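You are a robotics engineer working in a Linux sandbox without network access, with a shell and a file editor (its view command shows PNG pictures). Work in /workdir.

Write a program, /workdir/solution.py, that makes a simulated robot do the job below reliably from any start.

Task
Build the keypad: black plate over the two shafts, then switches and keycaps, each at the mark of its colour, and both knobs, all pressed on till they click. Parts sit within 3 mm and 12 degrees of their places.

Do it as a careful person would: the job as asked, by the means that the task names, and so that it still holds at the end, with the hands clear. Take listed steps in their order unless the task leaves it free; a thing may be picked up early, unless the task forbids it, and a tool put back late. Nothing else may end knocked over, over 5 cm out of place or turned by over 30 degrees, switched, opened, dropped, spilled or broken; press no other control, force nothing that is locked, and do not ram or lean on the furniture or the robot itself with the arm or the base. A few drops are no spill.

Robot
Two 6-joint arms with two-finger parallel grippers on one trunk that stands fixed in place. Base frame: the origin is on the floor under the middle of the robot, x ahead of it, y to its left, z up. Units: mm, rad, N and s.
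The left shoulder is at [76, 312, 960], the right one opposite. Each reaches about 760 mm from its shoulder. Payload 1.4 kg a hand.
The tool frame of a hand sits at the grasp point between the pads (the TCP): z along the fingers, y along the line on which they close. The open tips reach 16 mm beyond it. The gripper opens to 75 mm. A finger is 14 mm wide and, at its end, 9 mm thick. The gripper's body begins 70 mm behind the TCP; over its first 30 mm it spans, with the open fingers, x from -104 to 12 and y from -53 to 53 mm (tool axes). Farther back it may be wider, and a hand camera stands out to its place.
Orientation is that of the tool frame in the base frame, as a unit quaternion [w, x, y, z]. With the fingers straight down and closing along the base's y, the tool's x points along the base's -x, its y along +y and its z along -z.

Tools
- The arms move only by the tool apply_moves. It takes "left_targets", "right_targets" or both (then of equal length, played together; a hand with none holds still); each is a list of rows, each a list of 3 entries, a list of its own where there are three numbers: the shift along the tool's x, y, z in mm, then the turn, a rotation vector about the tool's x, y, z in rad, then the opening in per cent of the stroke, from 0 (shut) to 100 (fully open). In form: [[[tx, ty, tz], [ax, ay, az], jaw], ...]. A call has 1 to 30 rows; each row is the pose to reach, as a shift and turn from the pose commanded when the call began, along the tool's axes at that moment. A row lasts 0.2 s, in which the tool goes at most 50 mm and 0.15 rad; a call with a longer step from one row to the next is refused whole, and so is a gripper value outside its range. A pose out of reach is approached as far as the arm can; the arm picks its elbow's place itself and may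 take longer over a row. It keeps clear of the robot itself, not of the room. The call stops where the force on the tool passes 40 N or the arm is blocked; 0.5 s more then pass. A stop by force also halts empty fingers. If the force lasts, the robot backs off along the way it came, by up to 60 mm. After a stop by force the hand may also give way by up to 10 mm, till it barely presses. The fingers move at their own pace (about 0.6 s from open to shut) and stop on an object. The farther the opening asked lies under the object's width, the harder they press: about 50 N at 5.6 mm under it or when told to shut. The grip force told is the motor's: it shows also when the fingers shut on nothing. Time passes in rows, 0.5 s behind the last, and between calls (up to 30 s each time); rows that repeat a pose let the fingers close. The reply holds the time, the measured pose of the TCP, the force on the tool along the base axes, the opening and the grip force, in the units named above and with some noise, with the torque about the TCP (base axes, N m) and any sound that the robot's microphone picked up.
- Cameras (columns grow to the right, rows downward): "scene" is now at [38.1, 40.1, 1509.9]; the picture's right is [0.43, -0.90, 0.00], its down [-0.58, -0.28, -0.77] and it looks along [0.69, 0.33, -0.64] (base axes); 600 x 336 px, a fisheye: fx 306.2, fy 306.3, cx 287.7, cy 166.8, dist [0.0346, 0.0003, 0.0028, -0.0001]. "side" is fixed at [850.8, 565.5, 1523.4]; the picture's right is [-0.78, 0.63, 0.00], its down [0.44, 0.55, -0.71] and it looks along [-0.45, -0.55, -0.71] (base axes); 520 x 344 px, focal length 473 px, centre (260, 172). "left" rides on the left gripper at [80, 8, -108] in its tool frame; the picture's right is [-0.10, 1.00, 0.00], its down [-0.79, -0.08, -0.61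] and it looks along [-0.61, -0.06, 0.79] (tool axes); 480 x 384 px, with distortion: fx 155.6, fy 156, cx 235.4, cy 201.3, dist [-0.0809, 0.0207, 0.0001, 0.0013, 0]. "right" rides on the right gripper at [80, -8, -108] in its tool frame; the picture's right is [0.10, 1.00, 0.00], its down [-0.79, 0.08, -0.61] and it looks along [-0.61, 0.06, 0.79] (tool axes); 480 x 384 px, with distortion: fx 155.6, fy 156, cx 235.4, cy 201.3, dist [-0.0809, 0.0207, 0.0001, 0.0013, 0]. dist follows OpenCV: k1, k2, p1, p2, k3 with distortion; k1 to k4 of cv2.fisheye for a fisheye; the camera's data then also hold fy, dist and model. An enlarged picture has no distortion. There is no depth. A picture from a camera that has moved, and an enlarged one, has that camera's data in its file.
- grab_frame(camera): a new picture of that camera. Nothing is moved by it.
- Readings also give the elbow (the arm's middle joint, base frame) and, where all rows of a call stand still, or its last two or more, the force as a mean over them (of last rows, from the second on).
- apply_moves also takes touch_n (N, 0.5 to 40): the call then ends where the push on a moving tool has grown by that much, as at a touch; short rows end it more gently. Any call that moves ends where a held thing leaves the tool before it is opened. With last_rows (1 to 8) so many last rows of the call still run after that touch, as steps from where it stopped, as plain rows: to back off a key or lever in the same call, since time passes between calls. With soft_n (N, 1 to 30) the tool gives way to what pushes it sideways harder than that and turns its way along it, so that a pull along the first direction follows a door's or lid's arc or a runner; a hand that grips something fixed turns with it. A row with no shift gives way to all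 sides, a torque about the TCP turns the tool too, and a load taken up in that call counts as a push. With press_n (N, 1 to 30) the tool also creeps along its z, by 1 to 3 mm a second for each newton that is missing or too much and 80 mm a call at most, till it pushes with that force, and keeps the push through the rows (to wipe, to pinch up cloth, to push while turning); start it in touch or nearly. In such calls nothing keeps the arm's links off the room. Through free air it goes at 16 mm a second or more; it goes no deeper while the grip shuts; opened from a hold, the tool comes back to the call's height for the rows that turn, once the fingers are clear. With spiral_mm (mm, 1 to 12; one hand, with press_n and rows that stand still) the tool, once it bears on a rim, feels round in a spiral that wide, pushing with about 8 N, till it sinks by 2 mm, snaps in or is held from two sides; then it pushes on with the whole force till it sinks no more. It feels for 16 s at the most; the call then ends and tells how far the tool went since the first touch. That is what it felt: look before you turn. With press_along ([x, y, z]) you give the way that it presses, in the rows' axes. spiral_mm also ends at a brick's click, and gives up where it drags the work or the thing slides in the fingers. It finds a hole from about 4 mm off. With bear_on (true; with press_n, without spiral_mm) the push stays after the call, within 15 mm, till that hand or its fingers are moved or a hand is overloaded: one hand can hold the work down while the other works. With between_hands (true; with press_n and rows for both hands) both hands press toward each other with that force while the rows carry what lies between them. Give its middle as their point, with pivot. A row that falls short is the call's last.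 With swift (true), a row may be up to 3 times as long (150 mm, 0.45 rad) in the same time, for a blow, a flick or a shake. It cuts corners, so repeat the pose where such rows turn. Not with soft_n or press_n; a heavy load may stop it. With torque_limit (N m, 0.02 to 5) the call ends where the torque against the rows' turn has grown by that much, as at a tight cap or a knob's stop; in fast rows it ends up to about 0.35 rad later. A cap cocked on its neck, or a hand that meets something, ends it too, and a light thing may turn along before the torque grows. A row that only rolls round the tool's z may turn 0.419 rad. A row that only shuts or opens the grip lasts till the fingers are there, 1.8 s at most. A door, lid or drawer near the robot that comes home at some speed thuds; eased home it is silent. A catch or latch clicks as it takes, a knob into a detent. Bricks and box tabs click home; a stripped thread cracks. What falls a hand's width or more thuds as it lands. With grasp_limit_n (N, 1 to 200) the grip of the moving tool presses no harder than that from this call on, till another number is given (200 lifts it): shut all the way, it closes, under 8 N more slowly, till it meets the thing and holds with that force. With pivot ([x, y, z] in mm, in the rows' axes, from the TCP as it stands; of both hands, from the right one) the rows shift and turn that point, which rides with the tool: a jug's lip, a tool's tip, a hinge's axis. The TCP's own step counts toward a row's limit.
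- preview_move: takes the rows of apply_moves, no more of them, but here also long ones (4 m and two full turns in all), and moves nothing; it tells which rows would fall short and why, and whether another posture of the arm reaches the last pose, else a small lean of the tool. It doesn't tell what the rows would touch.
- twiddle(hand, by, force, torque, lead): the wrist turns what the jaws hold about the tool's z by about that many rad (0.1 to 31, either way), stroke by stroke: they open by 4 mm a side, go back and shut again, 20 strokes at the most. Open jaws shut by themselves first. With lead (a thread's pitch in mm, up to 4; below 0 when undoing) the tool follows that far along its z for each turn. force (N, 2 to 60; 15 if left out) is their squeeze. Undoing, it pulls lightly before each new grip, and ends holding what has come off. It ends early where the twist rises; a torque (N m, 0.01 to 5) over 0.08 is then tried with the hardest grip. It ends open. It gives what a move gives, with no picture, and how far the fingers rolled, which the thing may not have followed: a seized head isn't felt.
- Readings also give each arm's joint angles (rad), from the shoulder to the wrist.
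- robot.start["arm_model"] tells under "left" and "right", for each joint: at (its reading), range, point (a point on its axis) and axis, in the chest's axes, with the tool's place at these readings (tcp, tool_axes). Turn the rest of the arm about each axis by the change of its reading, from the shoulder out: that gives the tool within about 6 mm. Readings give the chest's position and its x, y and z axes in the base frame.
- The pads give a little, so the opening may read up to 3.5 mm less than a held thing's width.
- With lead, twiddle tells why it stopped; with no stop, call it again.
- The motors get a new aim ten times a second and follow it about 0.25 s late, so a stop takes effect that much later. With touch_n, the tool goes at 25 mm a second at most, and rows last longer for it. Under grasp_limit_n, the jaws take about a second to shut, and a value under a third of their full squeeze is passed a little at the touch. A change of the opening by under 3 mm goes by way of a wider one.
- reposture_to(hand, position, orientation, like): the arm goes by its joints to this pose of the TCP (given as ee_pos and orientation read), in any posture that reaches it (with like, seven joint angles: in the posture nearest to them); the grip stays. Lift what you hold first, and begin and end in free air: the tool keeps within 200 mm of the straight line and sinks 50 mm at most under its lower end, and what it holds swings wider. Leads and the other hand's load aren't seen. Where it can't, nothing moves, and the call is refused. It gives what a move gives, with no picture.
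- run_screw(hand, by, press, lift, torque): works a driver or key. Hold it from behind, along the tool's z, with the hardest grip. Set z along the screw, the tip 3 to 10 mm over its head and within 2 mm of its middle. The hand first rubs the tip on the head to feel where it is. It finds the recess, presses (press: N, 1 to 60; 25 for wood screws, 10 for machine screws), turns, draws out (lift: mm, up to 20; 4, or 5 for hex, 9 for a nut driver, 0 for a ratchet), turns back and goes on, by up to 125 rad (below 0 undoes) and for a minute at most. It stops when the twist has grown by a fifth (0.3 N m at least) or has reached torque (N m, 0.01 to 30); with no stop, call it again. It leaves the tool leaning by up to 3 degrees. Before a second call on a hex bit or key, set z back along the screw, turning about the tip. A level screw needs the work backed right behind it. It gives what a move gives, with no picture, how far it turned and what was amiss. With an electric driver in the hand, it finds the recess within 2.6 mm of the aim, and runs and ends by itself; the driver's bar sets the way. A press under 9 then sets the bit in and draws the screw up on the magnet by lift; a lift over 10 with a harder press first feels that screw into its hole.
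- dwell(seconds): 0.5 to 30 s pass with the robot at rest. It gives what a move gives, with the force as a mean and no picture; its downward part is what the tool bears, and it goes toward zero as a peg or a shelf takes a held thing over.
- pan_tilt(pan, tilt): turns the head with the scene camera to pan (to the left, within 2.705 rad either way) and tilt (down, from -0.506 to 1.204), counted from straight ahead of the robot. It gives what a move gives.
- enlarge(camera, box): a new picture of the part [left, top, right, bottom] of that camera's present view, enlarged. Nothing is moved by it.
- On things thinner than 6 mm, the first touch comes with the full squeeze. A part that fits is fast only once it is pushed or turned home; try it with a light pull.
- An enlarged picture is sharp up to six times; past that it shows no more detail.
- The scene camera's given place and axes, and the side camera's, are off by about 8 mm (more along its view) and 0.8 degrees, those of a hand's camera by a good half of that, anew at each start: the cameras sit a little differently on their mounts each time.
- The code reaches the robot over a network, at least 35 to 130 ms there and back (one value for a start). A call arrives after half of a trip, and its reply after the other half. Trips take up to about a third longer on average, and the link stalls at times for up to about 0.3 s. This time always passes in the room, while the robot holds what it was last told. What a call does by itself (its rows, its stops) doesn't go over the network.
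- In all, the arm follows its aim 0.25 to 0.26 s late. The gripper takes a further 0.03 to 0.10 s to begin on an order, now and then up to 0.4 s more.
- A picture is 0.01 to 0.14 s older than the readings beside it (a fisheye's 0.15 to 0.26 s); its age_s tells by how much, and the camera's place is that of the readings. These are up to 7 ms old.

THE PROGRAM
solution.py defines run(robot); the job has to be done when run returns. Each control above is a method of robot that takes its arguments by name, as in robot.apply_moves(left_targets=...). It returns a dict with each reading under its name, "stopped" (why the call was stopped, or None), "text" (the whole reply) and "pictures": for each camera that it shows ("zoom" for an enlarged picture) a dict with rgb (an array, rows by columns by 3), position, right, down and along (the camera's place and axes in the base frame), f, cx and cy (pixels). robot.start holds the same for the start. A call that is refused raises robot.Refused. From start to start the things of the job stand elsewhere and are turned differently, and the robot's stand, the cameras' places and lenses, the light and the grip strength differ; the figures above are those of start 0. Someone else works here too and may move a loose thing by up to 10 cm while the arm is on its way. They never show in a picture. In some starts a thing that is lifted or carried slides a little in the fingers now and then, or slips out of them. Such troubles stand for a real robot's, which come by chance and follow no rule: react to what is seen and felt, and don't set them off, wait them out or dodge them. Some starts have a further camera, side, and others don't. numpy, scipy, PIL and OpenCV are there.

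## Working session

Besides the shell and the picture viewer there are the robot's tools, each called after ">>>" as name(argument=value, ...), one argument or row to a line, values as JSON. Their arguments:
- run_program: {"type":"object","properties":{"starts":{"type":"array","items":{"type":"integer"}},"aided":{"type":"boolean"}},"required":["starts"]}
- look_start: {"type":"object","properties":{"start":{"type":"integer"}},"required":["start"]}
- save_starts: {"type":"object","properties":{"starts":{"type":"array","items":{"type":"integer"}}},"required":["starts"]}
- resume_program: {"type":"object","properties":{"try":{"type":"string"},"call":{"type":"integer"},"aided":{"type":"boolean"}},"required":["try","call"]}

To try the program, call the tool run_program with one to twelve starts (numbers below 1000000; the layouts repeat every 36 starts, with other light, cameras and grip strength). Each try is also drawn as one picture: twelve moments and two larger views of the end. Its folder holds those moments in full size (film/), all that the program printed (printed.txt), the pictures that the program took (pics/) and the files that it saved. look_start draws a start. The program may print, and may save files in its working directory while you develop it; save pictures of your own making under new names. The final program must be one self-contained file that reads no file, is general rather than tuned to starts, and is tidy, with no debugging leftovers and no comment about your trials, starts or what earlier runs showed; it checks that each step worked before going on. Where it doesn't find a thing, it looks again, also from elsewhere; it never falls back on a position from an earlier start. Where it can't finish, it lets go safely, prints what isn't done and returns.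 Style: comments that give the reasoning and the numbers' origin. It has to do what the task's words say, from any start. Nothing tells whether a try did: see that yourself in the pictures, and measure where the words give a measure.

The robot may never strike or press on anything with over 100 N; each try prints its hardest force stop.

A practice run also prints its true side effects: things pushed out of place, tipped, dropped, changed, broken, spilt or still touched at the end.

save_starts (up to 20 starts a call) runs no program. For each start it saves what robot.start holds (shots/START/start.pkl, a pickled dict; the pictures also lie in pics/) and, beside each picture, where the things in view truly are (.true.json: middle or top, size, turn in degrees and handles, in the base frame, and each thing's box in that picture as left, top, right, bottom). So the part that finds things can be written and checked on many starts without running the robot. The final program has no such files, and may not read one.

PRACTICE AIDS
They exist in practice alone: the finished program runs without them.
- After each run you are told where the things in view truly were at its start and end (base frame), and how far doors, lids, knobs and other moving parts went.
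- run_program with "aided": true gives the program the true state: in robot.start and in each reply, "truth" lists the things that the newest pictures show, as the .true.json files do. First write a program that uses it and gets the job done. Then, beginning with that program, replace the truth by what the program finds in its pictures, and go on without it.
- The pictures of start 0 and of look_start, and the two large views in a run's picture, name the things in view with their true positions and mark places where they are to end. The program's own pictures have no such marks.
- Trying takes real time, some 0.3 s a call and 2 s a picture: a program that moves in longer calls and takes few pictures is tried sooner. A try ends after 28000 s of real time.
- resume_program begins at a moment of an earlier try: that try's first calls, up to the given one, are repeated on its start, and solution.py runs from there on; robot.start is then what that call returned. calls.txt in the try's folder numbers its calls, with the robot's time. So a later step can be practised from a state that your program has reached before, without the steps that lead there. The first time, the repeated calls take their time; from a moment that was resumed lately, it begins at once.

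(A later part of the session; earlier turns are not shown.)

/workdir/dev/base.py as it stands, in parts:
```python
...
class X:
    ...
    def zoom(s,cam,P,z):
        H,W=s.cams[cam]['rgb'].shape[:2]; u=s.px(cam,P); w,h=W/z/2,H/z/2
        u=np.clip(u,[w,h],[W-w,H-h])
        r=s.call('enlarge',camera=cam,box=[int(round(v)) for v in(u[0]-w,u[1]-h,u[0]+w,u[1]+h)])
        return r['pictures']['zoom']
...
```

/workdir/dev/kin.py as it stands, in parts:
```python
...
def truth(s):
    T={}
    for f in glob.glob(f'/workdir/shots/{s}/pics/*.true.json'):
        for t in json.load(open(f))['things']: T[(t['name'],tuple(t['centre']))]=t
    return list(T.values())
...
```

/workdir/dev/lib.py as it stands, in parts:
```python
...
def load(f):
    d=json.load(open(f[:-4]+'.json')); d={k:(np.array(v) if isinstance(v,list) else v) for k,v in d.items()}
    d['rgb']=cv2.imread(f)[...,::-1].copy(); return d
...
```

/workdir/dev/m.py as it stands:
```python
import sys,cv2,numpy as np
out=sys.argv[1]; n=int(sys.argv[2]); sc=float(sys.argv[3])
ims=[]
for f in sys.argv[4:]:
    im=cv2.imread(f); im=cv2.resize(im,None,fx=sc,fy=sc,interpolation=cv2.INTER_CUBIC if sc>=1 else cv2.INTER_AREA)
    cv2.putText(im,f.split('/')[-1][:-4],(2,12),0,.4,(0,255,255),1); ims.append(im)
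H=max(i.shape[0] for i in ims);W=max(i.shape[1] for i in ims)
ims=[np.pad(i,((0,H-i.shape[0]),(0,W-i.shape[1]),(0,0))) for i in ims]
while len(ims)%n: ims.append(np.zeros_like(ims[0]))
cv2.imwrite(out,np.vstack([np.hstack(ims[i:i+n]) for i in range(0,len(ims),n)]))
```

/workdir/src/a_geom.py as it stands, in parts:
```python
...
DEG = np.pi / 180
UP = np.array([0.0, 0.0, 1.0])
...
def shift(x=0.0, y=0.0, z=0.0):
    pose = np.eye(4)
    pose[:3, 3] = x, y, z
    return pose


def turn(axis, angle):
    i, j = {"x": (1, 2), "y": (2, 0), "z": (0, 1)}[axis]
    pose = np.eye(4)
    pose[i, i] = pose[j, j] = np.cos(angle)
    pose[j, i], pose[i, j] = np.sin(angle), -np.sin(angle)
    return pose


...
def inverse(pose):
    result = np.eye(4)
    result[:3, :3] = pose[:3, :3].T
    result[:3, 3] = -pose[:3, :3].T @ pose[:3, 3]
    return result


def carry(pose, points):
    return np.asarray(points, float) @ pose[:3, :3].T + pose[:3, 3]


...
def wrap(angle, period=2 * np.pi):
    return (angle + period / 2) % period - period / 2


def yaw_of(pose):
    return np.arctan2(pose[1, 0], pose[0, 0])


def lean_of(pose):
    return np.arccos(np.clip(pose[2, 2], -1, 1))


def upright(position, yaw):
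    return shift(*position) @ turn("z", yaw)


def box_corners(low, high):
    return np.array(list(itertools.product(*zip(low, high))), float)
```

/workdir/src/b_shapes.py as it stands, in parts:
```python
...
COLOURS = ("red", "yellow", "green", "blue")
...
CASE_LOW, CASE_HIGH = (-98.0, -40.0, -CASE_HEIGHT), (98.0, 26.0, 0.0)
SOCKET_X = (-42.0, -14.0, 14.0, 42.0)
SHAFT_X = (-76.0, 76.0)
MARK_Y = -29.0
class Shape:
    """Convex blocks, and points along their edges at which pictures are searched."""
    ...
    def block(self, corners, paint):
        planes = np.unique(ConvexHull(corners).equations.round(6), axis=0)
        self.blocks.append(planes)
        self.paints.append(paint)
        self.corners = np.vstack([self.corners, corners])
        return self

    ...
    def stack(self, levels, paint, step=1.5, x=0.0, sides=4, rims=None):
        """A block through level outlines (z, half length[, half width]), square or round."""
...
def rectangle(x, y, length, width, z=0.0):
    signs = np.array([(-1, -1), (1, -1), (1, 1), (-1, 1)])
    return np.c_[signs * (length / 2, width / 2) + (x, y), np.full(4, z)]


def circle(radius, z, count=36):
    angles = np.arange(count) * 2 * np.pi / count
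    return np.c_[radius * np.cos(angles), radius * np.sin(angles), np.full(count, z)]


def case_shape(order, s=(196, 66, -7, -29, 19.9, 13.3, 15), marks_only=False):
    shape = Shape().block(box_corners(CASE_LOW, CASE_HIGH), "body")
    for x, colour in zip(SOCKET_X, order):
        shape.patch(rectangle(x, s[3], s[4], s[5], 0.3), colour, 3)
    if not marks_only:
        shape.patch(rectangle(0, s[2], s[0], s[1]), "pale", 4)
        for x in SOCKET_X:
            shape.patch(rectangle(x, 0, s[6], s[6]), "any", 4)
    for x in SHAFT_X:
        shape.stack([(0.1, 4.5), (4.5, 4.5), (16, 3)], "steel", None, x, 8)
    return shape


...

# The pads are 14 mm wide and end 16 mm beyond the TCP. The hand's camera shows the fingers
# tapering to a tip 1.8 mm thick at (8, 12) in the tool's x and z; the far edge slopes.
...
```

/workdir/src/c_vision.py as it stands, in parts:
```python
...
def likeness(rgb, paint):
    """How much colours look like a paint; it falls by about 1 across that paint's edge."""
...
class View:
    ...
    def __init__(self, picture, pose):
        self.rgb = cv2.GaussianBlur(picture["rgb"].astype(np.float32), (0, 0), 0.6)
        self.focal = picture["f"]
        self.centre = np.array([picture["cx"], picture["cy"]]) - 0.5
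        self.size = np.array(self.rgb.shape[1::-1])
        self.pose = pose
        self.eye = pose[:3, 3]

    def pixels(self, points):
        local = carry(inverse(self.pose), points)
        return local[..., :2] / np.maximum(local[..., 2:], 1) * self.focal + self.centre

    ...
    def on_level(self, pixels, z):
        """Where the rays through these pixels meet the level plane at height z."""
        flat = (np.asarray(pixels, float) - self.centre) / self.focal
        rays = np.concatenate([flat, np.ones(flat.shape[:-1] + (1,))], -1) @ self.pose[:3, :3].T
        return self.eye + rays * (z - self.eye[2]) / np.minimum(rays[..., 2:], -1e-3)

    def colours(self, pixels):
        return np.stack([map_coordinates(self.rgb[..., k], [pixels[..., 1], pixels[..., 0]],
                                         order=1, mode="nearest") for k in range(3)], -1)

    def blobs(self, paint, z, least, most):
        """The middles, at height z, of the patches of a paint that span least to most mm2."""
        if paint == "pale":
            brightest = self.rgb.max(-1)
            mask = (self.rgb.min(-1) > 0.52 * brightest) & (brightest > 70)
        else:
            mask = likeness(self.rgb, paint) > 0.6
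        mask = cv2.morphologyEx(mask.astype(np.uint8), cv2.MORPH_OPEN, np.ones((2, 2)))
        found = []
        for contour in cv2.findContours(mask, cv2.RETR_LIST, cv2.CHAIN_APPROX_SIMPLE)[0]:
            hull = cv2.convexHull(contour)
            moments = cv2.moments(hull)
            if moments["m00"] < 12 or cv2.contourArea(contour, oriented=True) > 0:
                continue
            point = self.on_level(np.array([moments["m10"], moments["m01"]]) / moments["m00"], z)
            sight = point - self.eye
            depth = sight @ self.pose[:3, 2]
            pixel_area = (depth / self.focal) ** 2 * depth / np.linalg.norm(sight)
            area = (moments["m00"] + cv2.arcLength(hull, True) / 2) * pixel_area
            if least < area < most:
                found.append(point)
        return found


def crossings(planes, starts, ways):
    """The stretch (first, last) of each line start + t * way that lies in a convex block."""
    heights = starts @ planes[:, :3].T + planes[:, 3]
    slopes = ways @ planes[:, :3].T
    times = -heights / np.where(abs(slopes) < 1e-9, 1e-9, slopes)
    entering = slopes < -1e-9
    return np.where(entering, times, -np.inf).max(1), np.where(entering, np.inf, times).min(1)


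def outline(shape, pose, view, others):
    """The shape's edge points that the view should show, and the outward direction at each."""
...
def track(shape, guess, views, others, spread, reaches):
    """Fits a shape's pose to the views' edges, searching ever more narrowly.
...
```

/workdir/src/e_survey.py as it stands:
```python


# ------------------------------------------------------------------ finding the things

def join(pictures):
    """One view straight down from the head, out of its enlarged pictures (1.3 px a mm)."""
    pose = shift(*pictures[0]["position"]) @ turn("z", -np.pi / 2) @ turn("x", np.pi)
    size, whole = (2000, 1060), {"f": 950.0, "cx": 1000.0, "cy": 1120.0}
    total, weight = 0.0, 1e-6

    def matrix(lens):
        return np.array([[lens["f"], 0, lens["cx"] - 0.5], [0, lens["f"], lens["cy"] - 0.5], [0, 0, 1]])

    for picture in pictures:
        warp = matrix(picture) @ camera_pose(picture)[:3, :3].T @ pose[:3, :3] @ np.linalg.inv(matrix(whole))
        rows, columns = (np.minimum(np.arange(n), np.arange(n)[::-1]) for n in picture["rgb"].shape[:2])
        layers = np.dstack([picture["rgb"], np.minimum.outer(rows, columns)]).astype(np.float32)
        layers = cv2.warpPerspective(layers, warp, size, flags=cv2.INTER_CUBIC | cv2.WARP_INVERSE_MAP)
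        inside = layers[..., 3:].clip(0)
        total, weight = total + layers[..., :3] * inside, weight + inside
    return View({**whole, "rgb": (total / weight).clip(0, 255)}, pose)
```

View /workdir/dev/a.png

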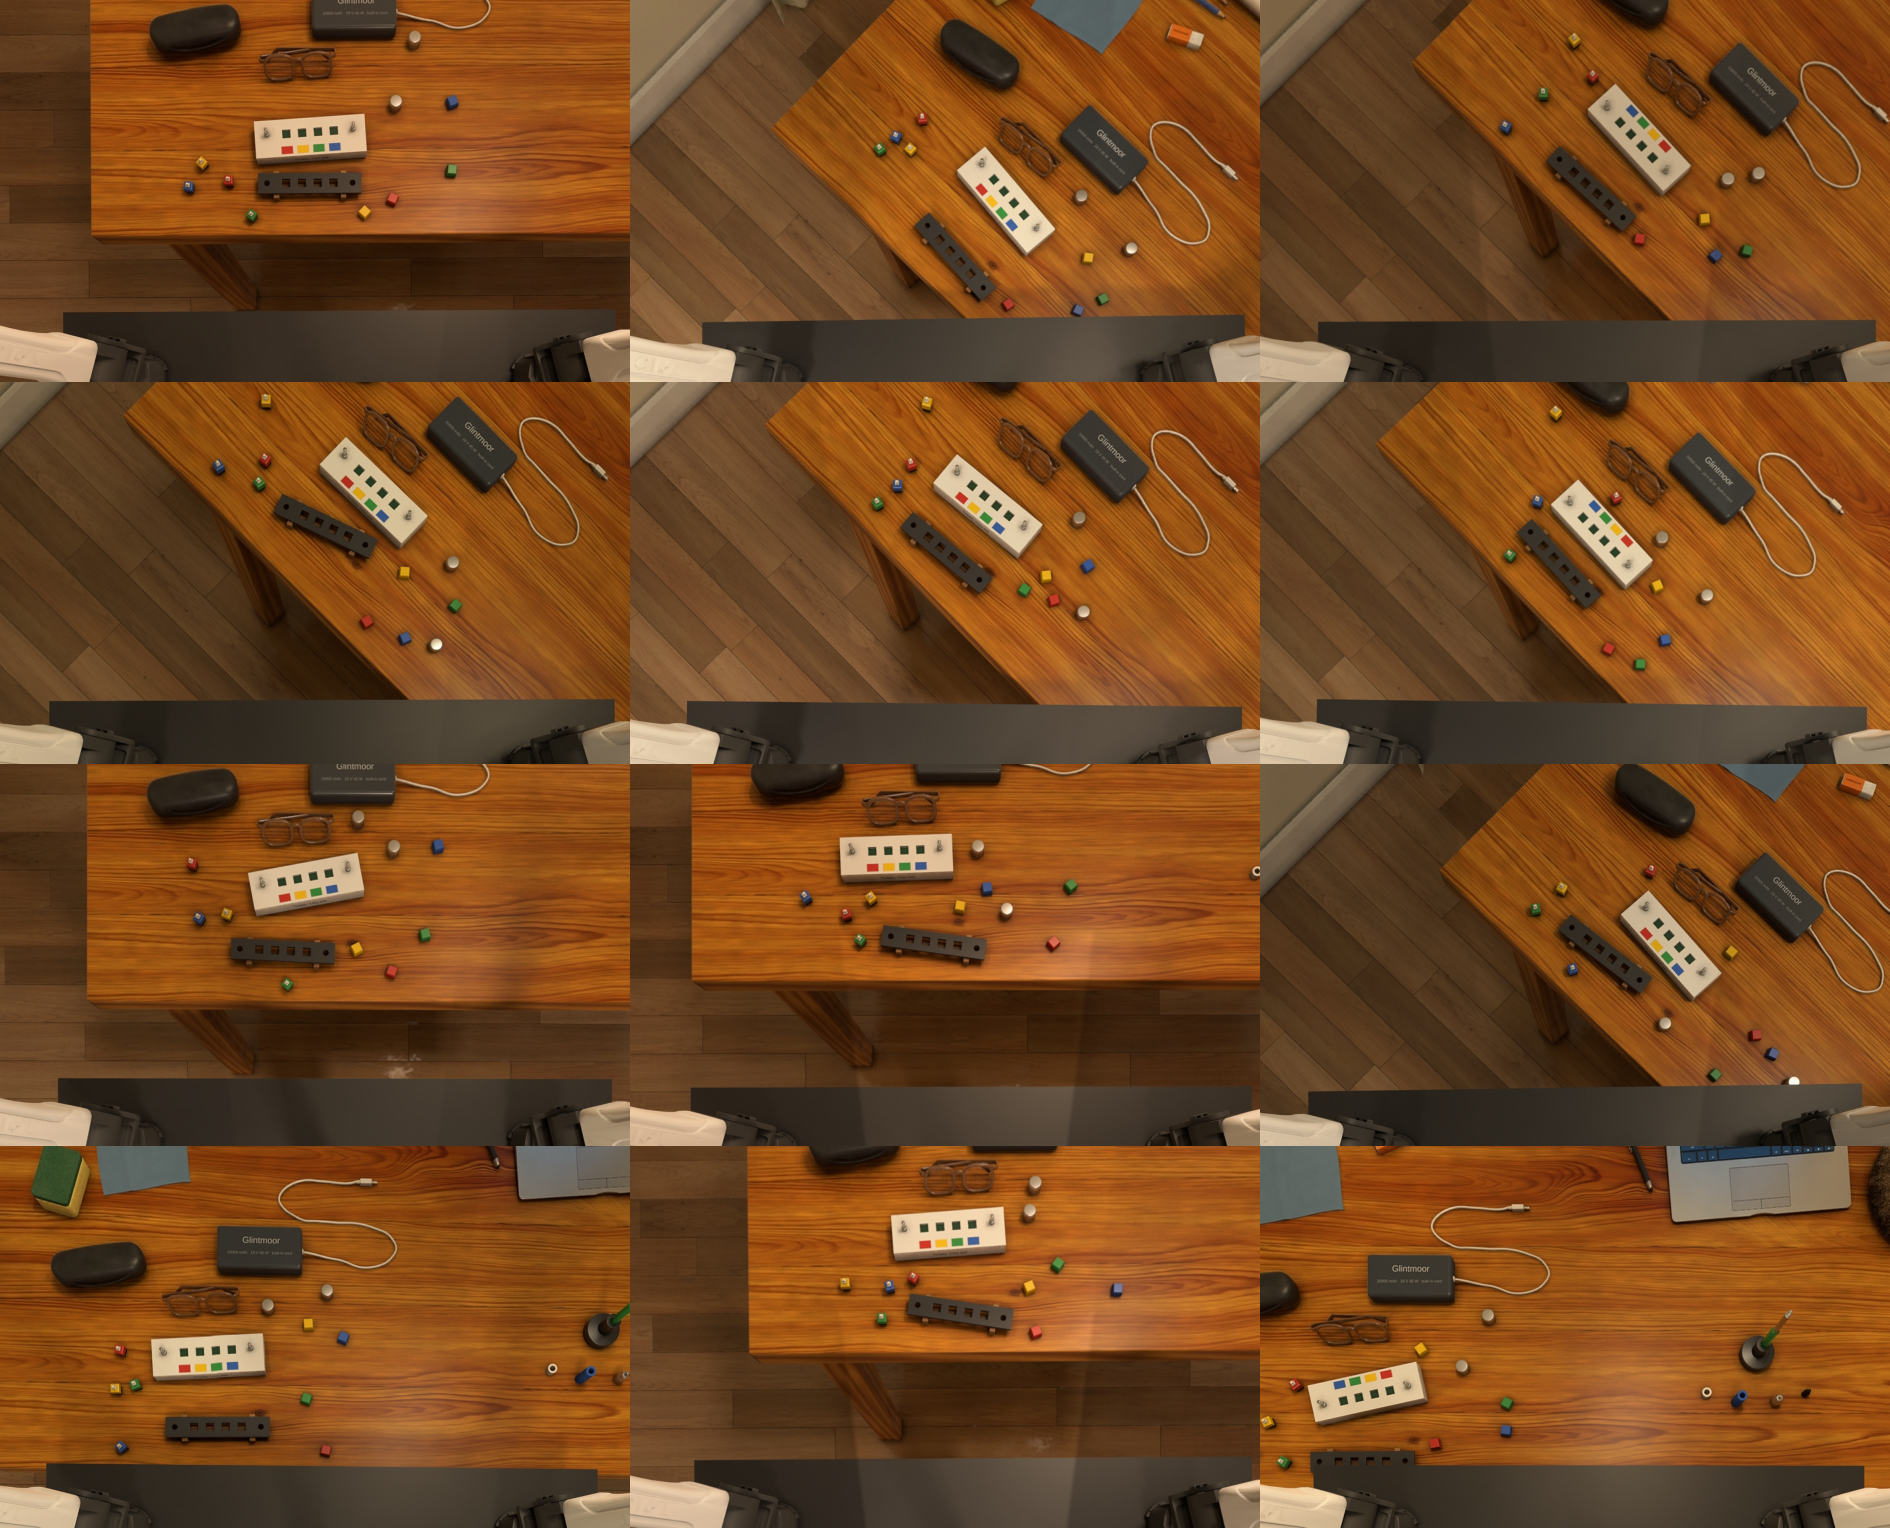

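```bash
cd /workdir; grep -n "^see" runs/011_start3/log.txt | tail -14 | cut -c1-150; python3 dev/m.py dev/a.png 4 0.45 runs/011_start3/fit_0{56,57,58,59,60,61,62,63,64,65,68,70}.jpg
```

```text
236:see case [430.95  65.98 779.65] [  0.     0.13 -87.19] moved [ 0.41 -0.46 -0.24] [ 0.01  0.02 -0.09] 1.0 57
237:see held [428.22 106.7  805.7 ] [ -0.06  -0.46 -88.96] moved [ 0.19 -1.24  1.57] [ 0.22 -0.57 -1.76] 0.83 58
241:see case [431.46  66.5  779.86] [  0.     0.09 -87.12] moved [-0.49  0.53  0.21] [ 0.03 -0.03  0.08] 0.99 59
242:see held [434.39 104.87 795.99] [  0.72  -0.73 -87.54] moved [ 0.37  0.43 -0.3 ] [ 0.01  0.3  -0.29] 0.72 60
248:see hover [490.02 -88.28 762.07] [-0.25  0.08 98.07] moved [2.25 1.36 2.07] [-0.08  0.22 -7.93] 0.39 61
251:see down [489.6  -87.35 763.15] [-0.87 -0.06 98.68] moved [0.97 0.29 1.09] [-0.46  0.33  0.61] 0.64 62
257:see ready [489.39 -86.34 763.54] [-1.41 -0.15 99.68] moved [1.02 0.05 0.4 ] [-0.37  0.3   1.  ] 0.73 63
262:see held [484.95 -83.88 782.43] [ 4.09  0.07 99.64] moved [-1.66  0.15 -0.66] [ 2.33 -2.38  0.01] 0.81 64
266:see case [432.65  64.4  781.71] [ -0.02  -0.17 -86.87] moved [2.15 1.09 1.86] [ 0.15 -0.18  0.25] 0.95 65
273:see case [432.49  63.8  781.75] [ -0.05  -0.27 -86.98] moved [ 0.6  -0.19  0.04] [ 0.04 -0.09 -0.12] 0.95 66
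276:see case [432.61  63.75 781.93] [ -0.03  -0.35 -87.01] moved [0.06 0.12 0.18] [ 0.06 -0.05 -0.02] 0.95 67
277:see held [438.31 -10.17 803.08] [ -0.53   0.2  104.94] moved [-0.67 -0.17 -0.28] [-0.04  0.15 -0.  ] 0.86 68
281:see case [430.16  62.93 780.74] [ -0.14   0.53 -87.09] moved [ 0.68 -2.5  -1.19] [-0.62  0.51 -0.08] 0.98 69
282:see held [442.07 -16.02 796.59] [-14.1    0.56 103.89] moved [-0.9  -0.59 -0.62] [-0.48  0.1   0.01] 0.85 70
```

View /workdir/dev/a.png

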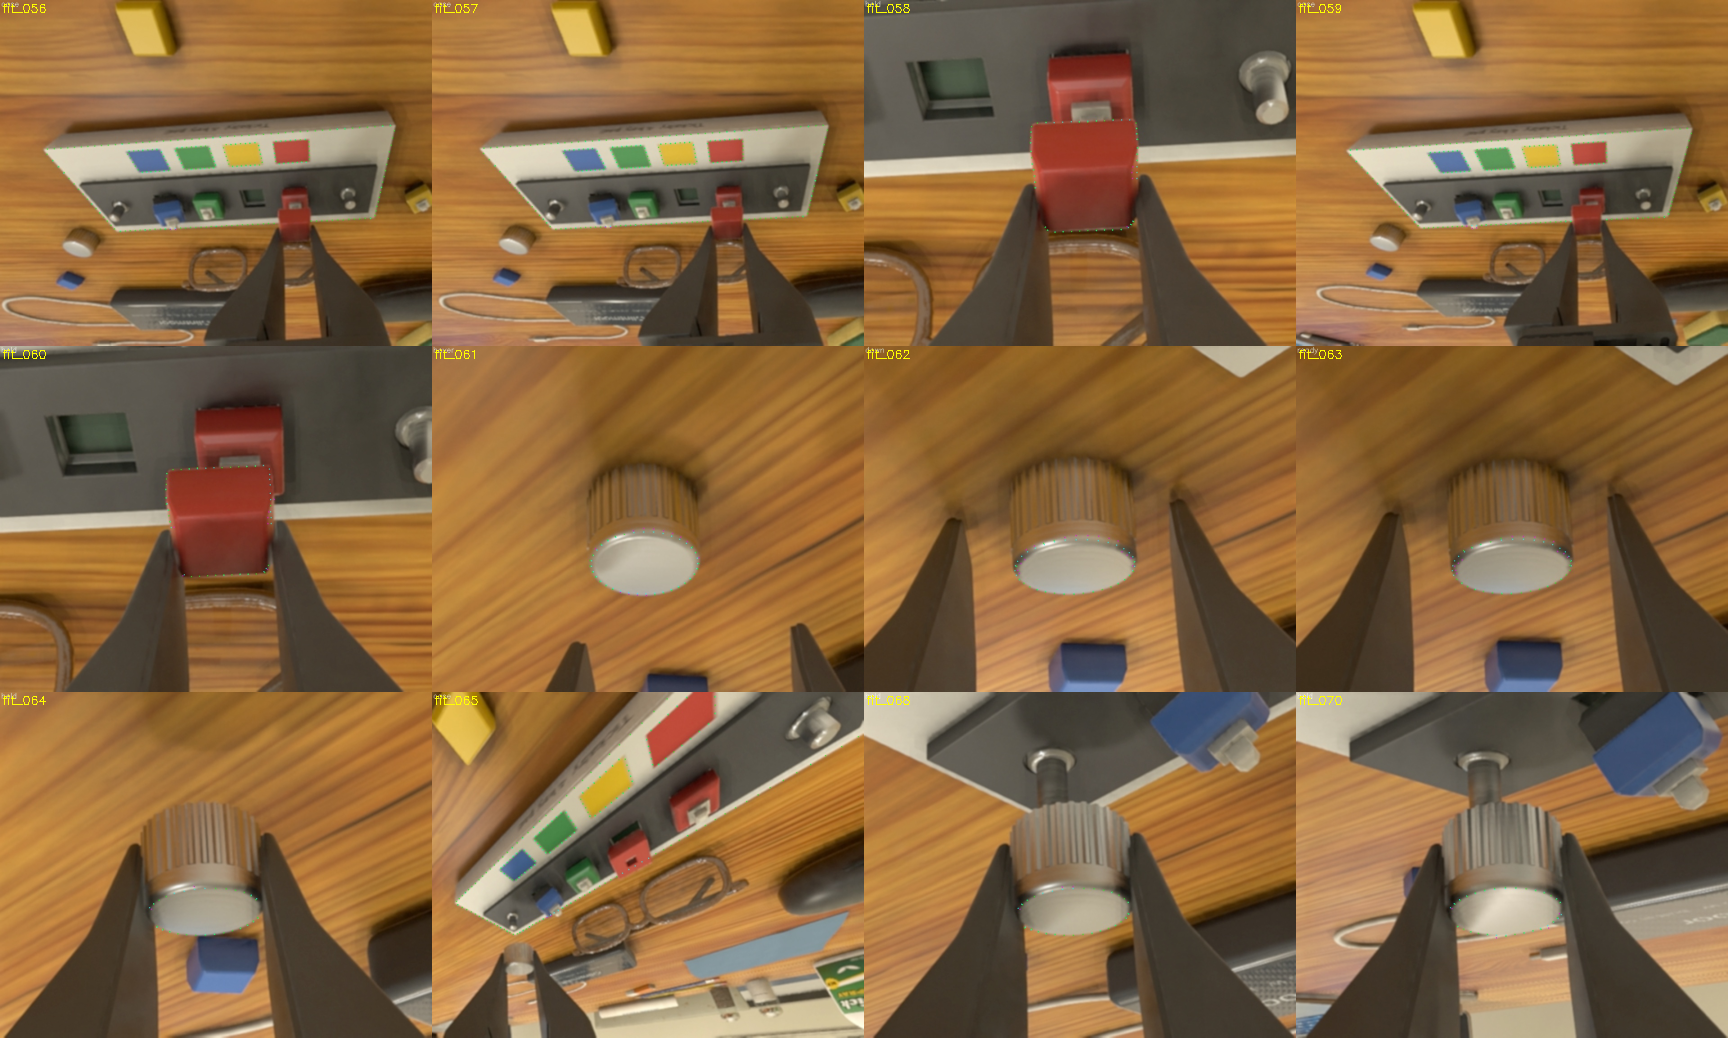

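```bash
cd /workdir; python3 - <<'EOF'
s=open('src/b_shapes.py').read()
i=s.index('def case_shape'); j=s.index('# The pads are 14 mm')
s=s[:i]+'''def case_shape(order, marks_only=False):
    shape = Shape().block(box_corners(CASE_LOW, CASE_HIGH), "body")
    for x, colour in zip(SOCKET_X, order):
        shape.patch(rectangle(x, MARK_Y, 19.9, 13.3, 0.3), colour, 3)
    if not marks_only:
        shape.patch(rectangle(0, -7, 196, 66), "pale", 4)
        for x in SOCKET_X:
            shape.patch(rectangle(x, 0, 15, 15), "any", 4)
    for x in SHAFT_X:
        shape.stack([(0.1, 4.5), (4.5, 4.5), (16, 3)], "steel", None, x, 8)
    return shape


def plate_shape():
    # Its sides mirror what is near, so only the top's rims count.
    shape = Shape().stack([(0, 91.85, 17.85), (3.7, 91.85, 17.85)], "dark", 3, rims=(1,))
    for x in SOCKET_X:
        shape.patch(rectangle(x, 0, 14.8, 14.8, 3.7), "any", 2)
    return shape


def switch_shape(colour):
    shape = Shape().stack([(-0.2, 5.8), (1.5, 6.87), (7, 6.87)], "dark", rims=(0, 1))
    shape.stack([(7, 7.72), (13.8, 7.72), (15.4, 6.35)], colour)
    shape.stack([(15.4, 3.55), (17.3, 3.55)], "pale")
    return shape.stack([(17.3, 2.2), (20, 2.2), (21.25, 1.45)], "pale", rims=(1, 2))


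def keycap_shape(colour, s=(8.9, 6.6, 10.8, 7.3, 8.92)):
    return Shape().stack([(0, s[0]), (s[1], s[4]), (s[2], s[3])], colour)


def knob_shape(s=(10.5, 15.5)):
    # Its fluted side mirrors the table, so only the top counts.
    shape = Shape().stack([(0, 11), (s[1] - 1, 11), (s[1], s[0])], "steel", None, sides=12)
    return shape.patch(circle(s[0], s[1]), "pale", 2)


class Part:
    """A part, its place on the case, and where it was last seen."""

    # width: between the pads.  turns: how many ways round it fits (24 stands for any).
    # low: of the pads over its underside; a switch's plate level is 6.5 mm up its side.
    # middle: the height of its painted patch.  depth: of its underside over the case's top
    # when home.  rim: the same when it has missed and stands on a shaft, plate or stem.
    KINDS = {
        # kind:   width, turns, low, middle, depth, rim
        "plate":  (36.0, 2, 0.0, 3.7, 0.0, 16.0),
        "switch": (15.5, 4, 8.0, 11.0, -2.5, 4.0),
        "keycap": (18.0, 4, 1.5, 5.4, 14.5, 18.75),
        "knob":   (22.0, 24, 5.0, 15.5, 5.0, 16.0),
    }

    def __init__(self, kind, x, paint, shape):
        self.kind, self.paint, self.shape = kind, paint, shape
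        self.name = f"{paint} {kind}" if paint in COLOURS else kind
        self.width, self.turns, self.low, self.middle, depth, rim = self.KINDS[kind]
        self.seat, self.entry = shift(x, 0, depth), rim - depth
        self.pose = None
        self.home = False

    def turned(self, pose):
        """The poses in which the part looks and fits the same."""
        return [pose @ turn("z", 2 * np.pi * k / self.turns) for k in range(self.turns)]

    def nearest(self, pose, other):
        """Of those poses, the one that is turned most like the other."""
        if self.kind == "knob":
            return pose @ turn("z", yaw_of(inverse(pose) @ other))
        return max(self.turned(pose), key=lambda option: np.trace(inverse(option) @ other))


def keypad_parts(order):
    """The parts in the order of fitting."""
    return [Part("plate", 0, "dark", plate_shape()),
            *(Part("switch", x, colour, switch_shape(colour)) for x, colour in zip(SOCKET_X, order)),
            *(Part("keycap", x, colour, keycap_shape(colour)) for x, colour in zip(SOCKET_X, order)),
            *(Part("knob", x, "pale", knob_shape()) for x in SHAFT_X)]


'''+s[j:]
open('src/b_shapes.py','w').write(s)

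s=open('src/c_vision.py').read()
i=s.index('    def blobs('); j=s.index('def crossings')
s=s[:i]+'''    def mask(self, paint):
        if paint in COLOURS:
            return likeness(self.rgb, paint) > 0.6
        # White, steel and black are greys, with a saturation under 0.48; wood's is over 0.55.
        brightest = self.rgb.max(-1)
        light = brightest > 0.62 * np.percentile(brightest[::4, ::4], 75)
        grey = self.rgb.min(-1) > 0.52 * brightest
        return grey & (light if paint == "pale" else brightest < 125)

    def blobs(self, paint, z, least, most):
        """The patches of a paint that span least to most mm2 at height z: their middles,
        with x along their length."""
        mask = cv2.morphologyEx(self.mask(paint).astype(np.uint8), cv2.MORPH_OPEN, np.ones((3, 3)))
        found = []
        for contour in cv2.findContours(mask, cv2.RETR_LIST, cv2.CHAIN_APPROX_SIMPLE)[0]:
            hull = cv2.convexHull(contour)
            moments = cv2.moments(hull)
            if moments["m00"] < 12 or cv2.contourArea(contour, oriented=True) > 0:
                continue
            point = self.on_level(np.array([moments["m10"], moments["m01"]]) / moments["m00"], z)
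            sight = point - self.eye
            depth = sight @ self.pose[:3, 2]
            pixel_area = (depth / self.focal) ** 2 * depth / np.linalg.norm(sight)
            if least < (moments["m00"] + cv2.arcLength(hull, True) / 2) * pixel_area < most:
                centre, sides, angle = cv2.minAreaRect(self.on_level(hull, z)[:, 0, :2].astype(np.float32))
                if max(sides) > 100:
                    # Perspective draws a long patch's centroid toward the camera.
                    point[:2] = centre
                found.append(upright(point, (angle + 90 * (sides[1] > sides[0])) * DEG))
        return found


'''+s[j:]
s=s.replace('''        self.pose = pose
        self.eye = pose[:3, 3]
''','''        self.pose = pose

    @property
    def eye(self):
        return self.pose[:3, 3]
''')
s=s.replace('''    def colours(self, pixels):''','''    def at_height(self, points, z):
        """The points at height z that are seen in line with these."""
        return self.on_level(self.pixels(points), z)

    def colours(self, pixels):''')
open('src/c_vision.py','w').write(s)
EOF
cat >> src/e_survey.py <<'EOF'


def fit_case(view, order, guess, others, lean=0.02):
    """The marks first, since no other edge can be taken for theirs; then the whole outline."""
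    spread = (lean, lean, 0.05, 8, 8, 8)
    pose, _ = track(case_shape(order, True), guess, [view], others, spread, (9, 5, 2.5))
    return track(case_shape(order), pose, [view], others, spread, (2.5, 1.2, 0.6))


def find_case(view, z, orders, others=(), lean=0.02):
    """The case's pose and the order of its marks, or None. Any two patches may be marks; their
    spacing gives the distance, so z need only be near. Rows of four and three are tried first."""
    patches = {colour: [blob[:3, 3] for blob in view.blobs(colour, z, 40, 520)] for colour in COLOURS}
    guesses = []
    for order, (i, j) in itertools.product(orders, itertools.combinations(range(4), 2)):
        for first, second in itertools.product(patches[order[i]], patches[order[j]]):
            way = (second - first) / (SOCKET_X[j] - SOCKET_X[i])
            scale = np.linalg.norm(way)
            if 0.7 < scale < 1.4:
                count = sum(any(np.linalg.norm(first + way * (x - SOCKET_X[i]) - patch) < 5
                                for patch in patches[colour]) for x, colour in zip(SOCKET_X, order))
                pose = upright(view.eye + (first - view.eye) / scale, np.arctan2(way[1], way[0]))
                guesses.append((count + (j - i) / 4, order, pose @ shift(-SOCKET_X[i], -MARK_Y)))
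    fits = [(*fit_case(view, order, pose, others, lean), order)
            for _, order, pose in sorted(guesses, key=lambda guess: -guess[0])[:4]]
    pose, share, order = max(fits, key=lambda fit: fit[1], default=(None, 0, None))
    return (pose, order) if share > 0.75 else None


def recognise(view, part, blob, level, others, play=3.0):
    """Fits a part that stands upright, about level high, to a patch of its paint.
    Gives the best pose and the share of the outline that bears it out."""
    point = view.at_height(blob[:3, 3], level + part.middle) - part.middle * UP
    spread = (0.01, 0.01, 0.3, 6, 6, play)
    yaws = yaw_of(blob) + np.array([0, 30, 60] if part.turns == 4 else [0]) * DEG
    reaches = (8, 5, 3) if part.kind == "plate" else (3, 2)
    fits = [track(part.shape, upright(point, yaw), [view], others, spread, reaches) for yaw in yaws]
    pose, _ = max(fits, key=lambda fit: fit[1])
    return track(part.shape, pose, [view], others, spread, (1.5, 1, 0.6))
EOF
cat > dev/t18.py <<'EOF'
exec(open('/workdir/dev/lib.py').read())
import sys,time; sys.path.insert(0,'dev'); from kin import truth
for d in sorted(glob.glob('runs/01[45]_start*')):
    s=int(d.split('start')[1]); t0=time.time(); v=join([load(f) for f in sorted(glob.glob(d+'/pics/*zoom.png'))])
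    T=truth(s%36); c=[t for t in T if t['name']=='keypad case'][0]
    f=find_case(v,750,list(itertools.permutations(COLOURS)))
    if not f: print(s,'NO CASE'); continue
    C,order=f; Ct=upright([*c['centre'][:2],780],c['yaw']*DEG)@shift(0,7)
    fix=Ct@inverse(upright(C[:3,3],yaw_of(C))); v.pose=fix@v.pose
    print(s,order==COLOURS,C[:3,3]-Ct[:3,3],round(wrap(yaw_of(C)-yaw_of(Ct))/DEG,1),round(lean_of(C)/DEG,1),end=' ')
    parts=keypad_parts(order)[:-1]; o=''; errs=[]; seen=set()
    for paint in (*COLOURS,'pale','dark'):
        for b in v.blobs(paint,770,*((3000,9000) if paint=='dark' else (90,700))):
            l=carry(inverse(Ct),v.at_height(b[:3,3],780))
            if abs(l[0])<100 and -42<l[1]<28: continue
            r=[(p.name,*recognise(v,p,b,760+12*(p.kind=='plate'),[])) for p in parts if p.paint==paint]
            r.sort(key=lambda x:-x[2]); n,P,q=r[0]
            t=min([t for t in T if t['name']!='plate rest'],key=lambda t:np.hypot(*(P[:2,3]-t['centre'][:2]))); e=np.hypot(*(P[:2,3]-t['centre'][:2]))
            ok=e<12 and all(w in t['name'] for w in n.split())
            if ok:
                seen.add(tuple(t['centre'])); errs.append((e,abs(wrap(yaw_of(P)/DEG-t['yaw'],90))*(n!='knob')))
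                o+=' %s %.2f'%(n.split()[-1][:2],q)+('/%.2f'%r[1][2] if len(r)>1 else '')
            elif q>.35: o+=' [X %s %.2f @%d,%d]'%(n,q,*P[:2,3])
    print('maxerr',np.max(errs,0),'%.1fs'%(time.time()-t0),'missing',[t['name'] for t in T if t['name'].split()[-1] in('switch','keycap','knob','plate') and tuple(t['centre']) not in seen]);print('    ',o)
EOF
python3 dev/t18.py
```

```text
13 True [-10.17   0.42   5.3 ] -0.5 0.2 maxerr [3.56 2.45] 8.4s missing ['green key switch']
      sw 0.95/0.37 ke 0.86/0.55 sw 0.95/0.44 ke 0.87/0.39 ke 0.74/0.51 [X green keycap 0.40 @415,-320] sw 0.89/0.34 [X blue keycap 0.68 @311,-269] ke 0.97/0.44 kn 1.00 [X knob 0.60 @315,-205] kn 1.00 [X knob 0.48 @455,-356] [X knob 0.43 @772,-65] [X knob 0.41 @838,-176] [X knob 0.83 @842,678] [X knob 0.37 @839,720] pl 0.91
2 True [-10.34   2.48  -4.69] -0.1 0.8 maxerr [2.35 2.64] 8.2s missing ['black switch plate']
      ke 0.95/0.44 sw 0.87/0.54 sw 0.90/0.45 ke 0.90/0.52 sw 0.97/0.30 ke 0.99/0.45 [X green keycap 0.37 @418,-327] sw 0.91/0.40 ke 0.75/0.43 [X blue keycap 0.67 @309,-271] [X knob 0.56 @314,-207] kn 1.00 kn 1.00 [X knob 0.57 @454,-359] [X knob 0.69 @536,-742] [X knob 0.36 @766,-67] [X knob 0.58 @836,669]
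115 True [10.8  -2.62 -7.96] -0.2 0.3 maxerr [4.36 3.54] 6.0s missing []
      ke 0.68/0.49 sw 0.74/0.52 ke 0.71/0.52 sw 0.76/0.35 sw 0.93/0.52 ke 0.91/0.40 sw 0.84/0.34 [X blue keycap 0.63 @515,-629] ke 0.87/0.48 [X knob 0.39 @435,-205] [X knob 1.00 @516,-557] [X knob 0.52 @555,-203] kn 1.00 kn 1.00 pl 0.93
153 True [  3.39  -5.87 -23.97] 1.0 1.1 maxerr [2.53 2.79] 6.8s missing ['blue keycap']
      ke 0.88/0.43 sw 0.93/0.60 ke 0.95/0.52 sw 0.85/0.47 ke 0.76/0.51 sw 0.94/0.37 [X blue switch 0.54 @194,-195] sw 0.91/0.38 [X knob 0.77 @195,-193] [X knob 0.36 @215,-240] kn 1.00 kn 1.00 [X knob 0.42 @393,-708] pl 0.91
190 True [-6.6  -0.11 -3.05] 0.6 0.2 maxerr [2.23 3.24] 7.7s missing []
      ke 0.83/0.51 sw 0.85/0.48 ke 0.83/0.44 sw 0.88/0.40 [X yellow keycap 0.54 @877,257] ke 0.87/0.42 sw 0.95/0.39 ke 0.78/0.50 sw 0.87/0.34 [X knob 0.69 @295,-210] kn 1.00 kn 1.00 [X knob 0.36 @614,-276] pl 1.00
230 True [-3.72  6.86  8.47] 0.2 0.4 maxerr [4.02 7.05] 7.4s missing []
      ke 0.96/0.54 sw 0.84/0.57 [X yellow keycap 0.43 @88,-334] ke 0.70/0.41 sw 0.90/0.40 [X yellow switch 0.50 @842,-729] ke 0.85/0.47 sw 0.98/0.32 ke 0.96/0.29 sw 0.93/0.35 kn 1.00 [X knob 0.50 @287,-125] kn 1.00 [X knob 0.35 @829,-576] pl 0.88
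271 True [-8.26 -1.84 -6.57] -0.6 0.5 maxerr [3.19 2.34] 6.5s missing []
      ke 1.00/0.50 sw 0.96/0.45 ke 0.97/0.37 sw 0.90/0.35 ke 0.97/0.46 sw 0.99/0.38 [X blue keycap 0.63 @438,-756] ke 0.97/0.46 sw 0.90/0.38 kn 1.00 kn 1.00 [X knob 0.42 @530,-698] [X knob 0.39 @816,-409] pl 1.00
311 True [ -4.8    1.52 -13.89] -0.1 0.5 maxerr [3.51 4.03] 6.0s missing []
      ke 0.80/0.59 sw 0.80/0.40 ke 0.88/0.47 sw 0.95/0.43 [X yellow keycap 0.63 @877,-25] ke 0.81/0.59 sw 0.93/0.52 ke 0.95/0.46 sw 0.89/0.40 kn 1.00 kn 1.00 [X knob 0.35 @485,-661] [X knob 0.39 @775,-377] [X knob 0.36 @855,-571] [X knob 0.46 @859,274] pl 0.98
349 True [ 4.74  0.49 -4.47] -0.5 0.2 maxerr [1.9  3.68] 7.1s missing []
      ke 0.66/0.37 sw 0.78/0.45 ke 0.83/0.48 sw 0.88/0.47 sw 0.99/0.55 ke 0.97/0.44 sw 0.86/0.32 [X blue keycap 0.70 @515,-628] ke 0.97/0.43 [X knob 0.37 @192,-116] [X knob 0.48 @511,-551] kn 1.00 kn 1.00 [X knob 0.43 @841,111] pl 1.00
36 True [-10.67  -7.44   0.46] 0.1 0.3 maxerr [2.83 3.04] 5.8s missing []
      ke 0.85/0.51 sw 0.87/0.38 ke 0.70/0.49 sw 0.77/0.34 sw 0.89/0.40 ke 0.97/0.47 [X green switch 0.45 @861,383] sw 0.85/0.33 ke 0.80/0.44 [X blue keycap 0.65 @561,-576] kn 1.00 [X knob 0.72 @532,-28] [X knob 1.00 @559,-504] kn 1.00 pl 0.96
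389 True [ -8.44  18.58 -10.88] 1.4 1.2 maxerr [3.88 2.24] 6.3s missing ['silver knob']
      ke 0.93/0.51 sw 0.89/0.47 ke 0.59/0.51 sw 0.89/0.43 [X yellow keycap 0.50 @881,164] ke 0.36/0.33 sw 0.92/0.30 ke 0.67/0.55 sw 1.00/0.57 [X knob 0.61 @236,-331] [X knob 0.54 @257,-754] kn 1.00 [X knob 0.44 @704,-510] [X knob 0.45 @865,162] pl 0.96
431 True [-3.67 15.46 -3.58] -0.7 0.6 maxerr [2.97 3.25] 7.2s missing []
      ke 0.73/0.43 sw 0.71/0.58 sw 0.95/0.47 ke 0.61/0.45 [X yellow keycap 0.74 @579,736] [X yellow keycap 0.87 @677,737] [X yellow keycap 0.74 @743,738] [X yellow keycap 0.69 @805,737] ke 0.96/0.44 sw 0.91/0.37 sw 0.93/0.38 [X blue keycap 0.67 @355,-466] ke 0.97/0.41 [X knob 0.58 @358,-396] [X knob 0.54 @410,-29] kn 1.00 kn 1.00 [X knob 0.63 @503,-579] [X knob 0.43 @810,-259] [X knob 0.36 @817,142] [X knob 0.53 @848,496] pl 0.90
456 True [ 7.9  -7.47  3.35] 0.0 0.7 maxerr [4.72 2.22] 5.6s missing []
      ke 0.99/0.50 sw 0.84/0.55 ke 0.83/0.34 sw 0.90/0.42 [X yellow keycap 0.58 @839,259] sw 0.91/0.33 ke 0.97/0.43 ke 0.77/0.50 sw 0.89/0.37 [X blue keycap 0.67 @568,-686] [X knob 0.91 @478,-259] [X knob 0.86 @483,141] [X knob 1.00 @565,-608] kn 1.00 kn 1.00 pl 0.96
74 True [-2.96 10.57 -7.59] -0.5 0.2 maxerr [2.83 3.45] 6.8s missing ['black switch plate']
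      ke 0.98/0.34 sw 0.85/0.61 sw 0.88/0.39 ke 0.82/0.53 sw 0.94/0.40 ke 0.89/0.41 [X green keycap 0.35 @422,-320] sw 0.89/0.38 ke 0.71/0.44 [X blue keycap 0.65 @310,-270] [X knob 0.55 @314,-206] kn 1.00 kn 1.00 [X knob 0.60 @538,-741] [X knob 0.56 @842,674]
```

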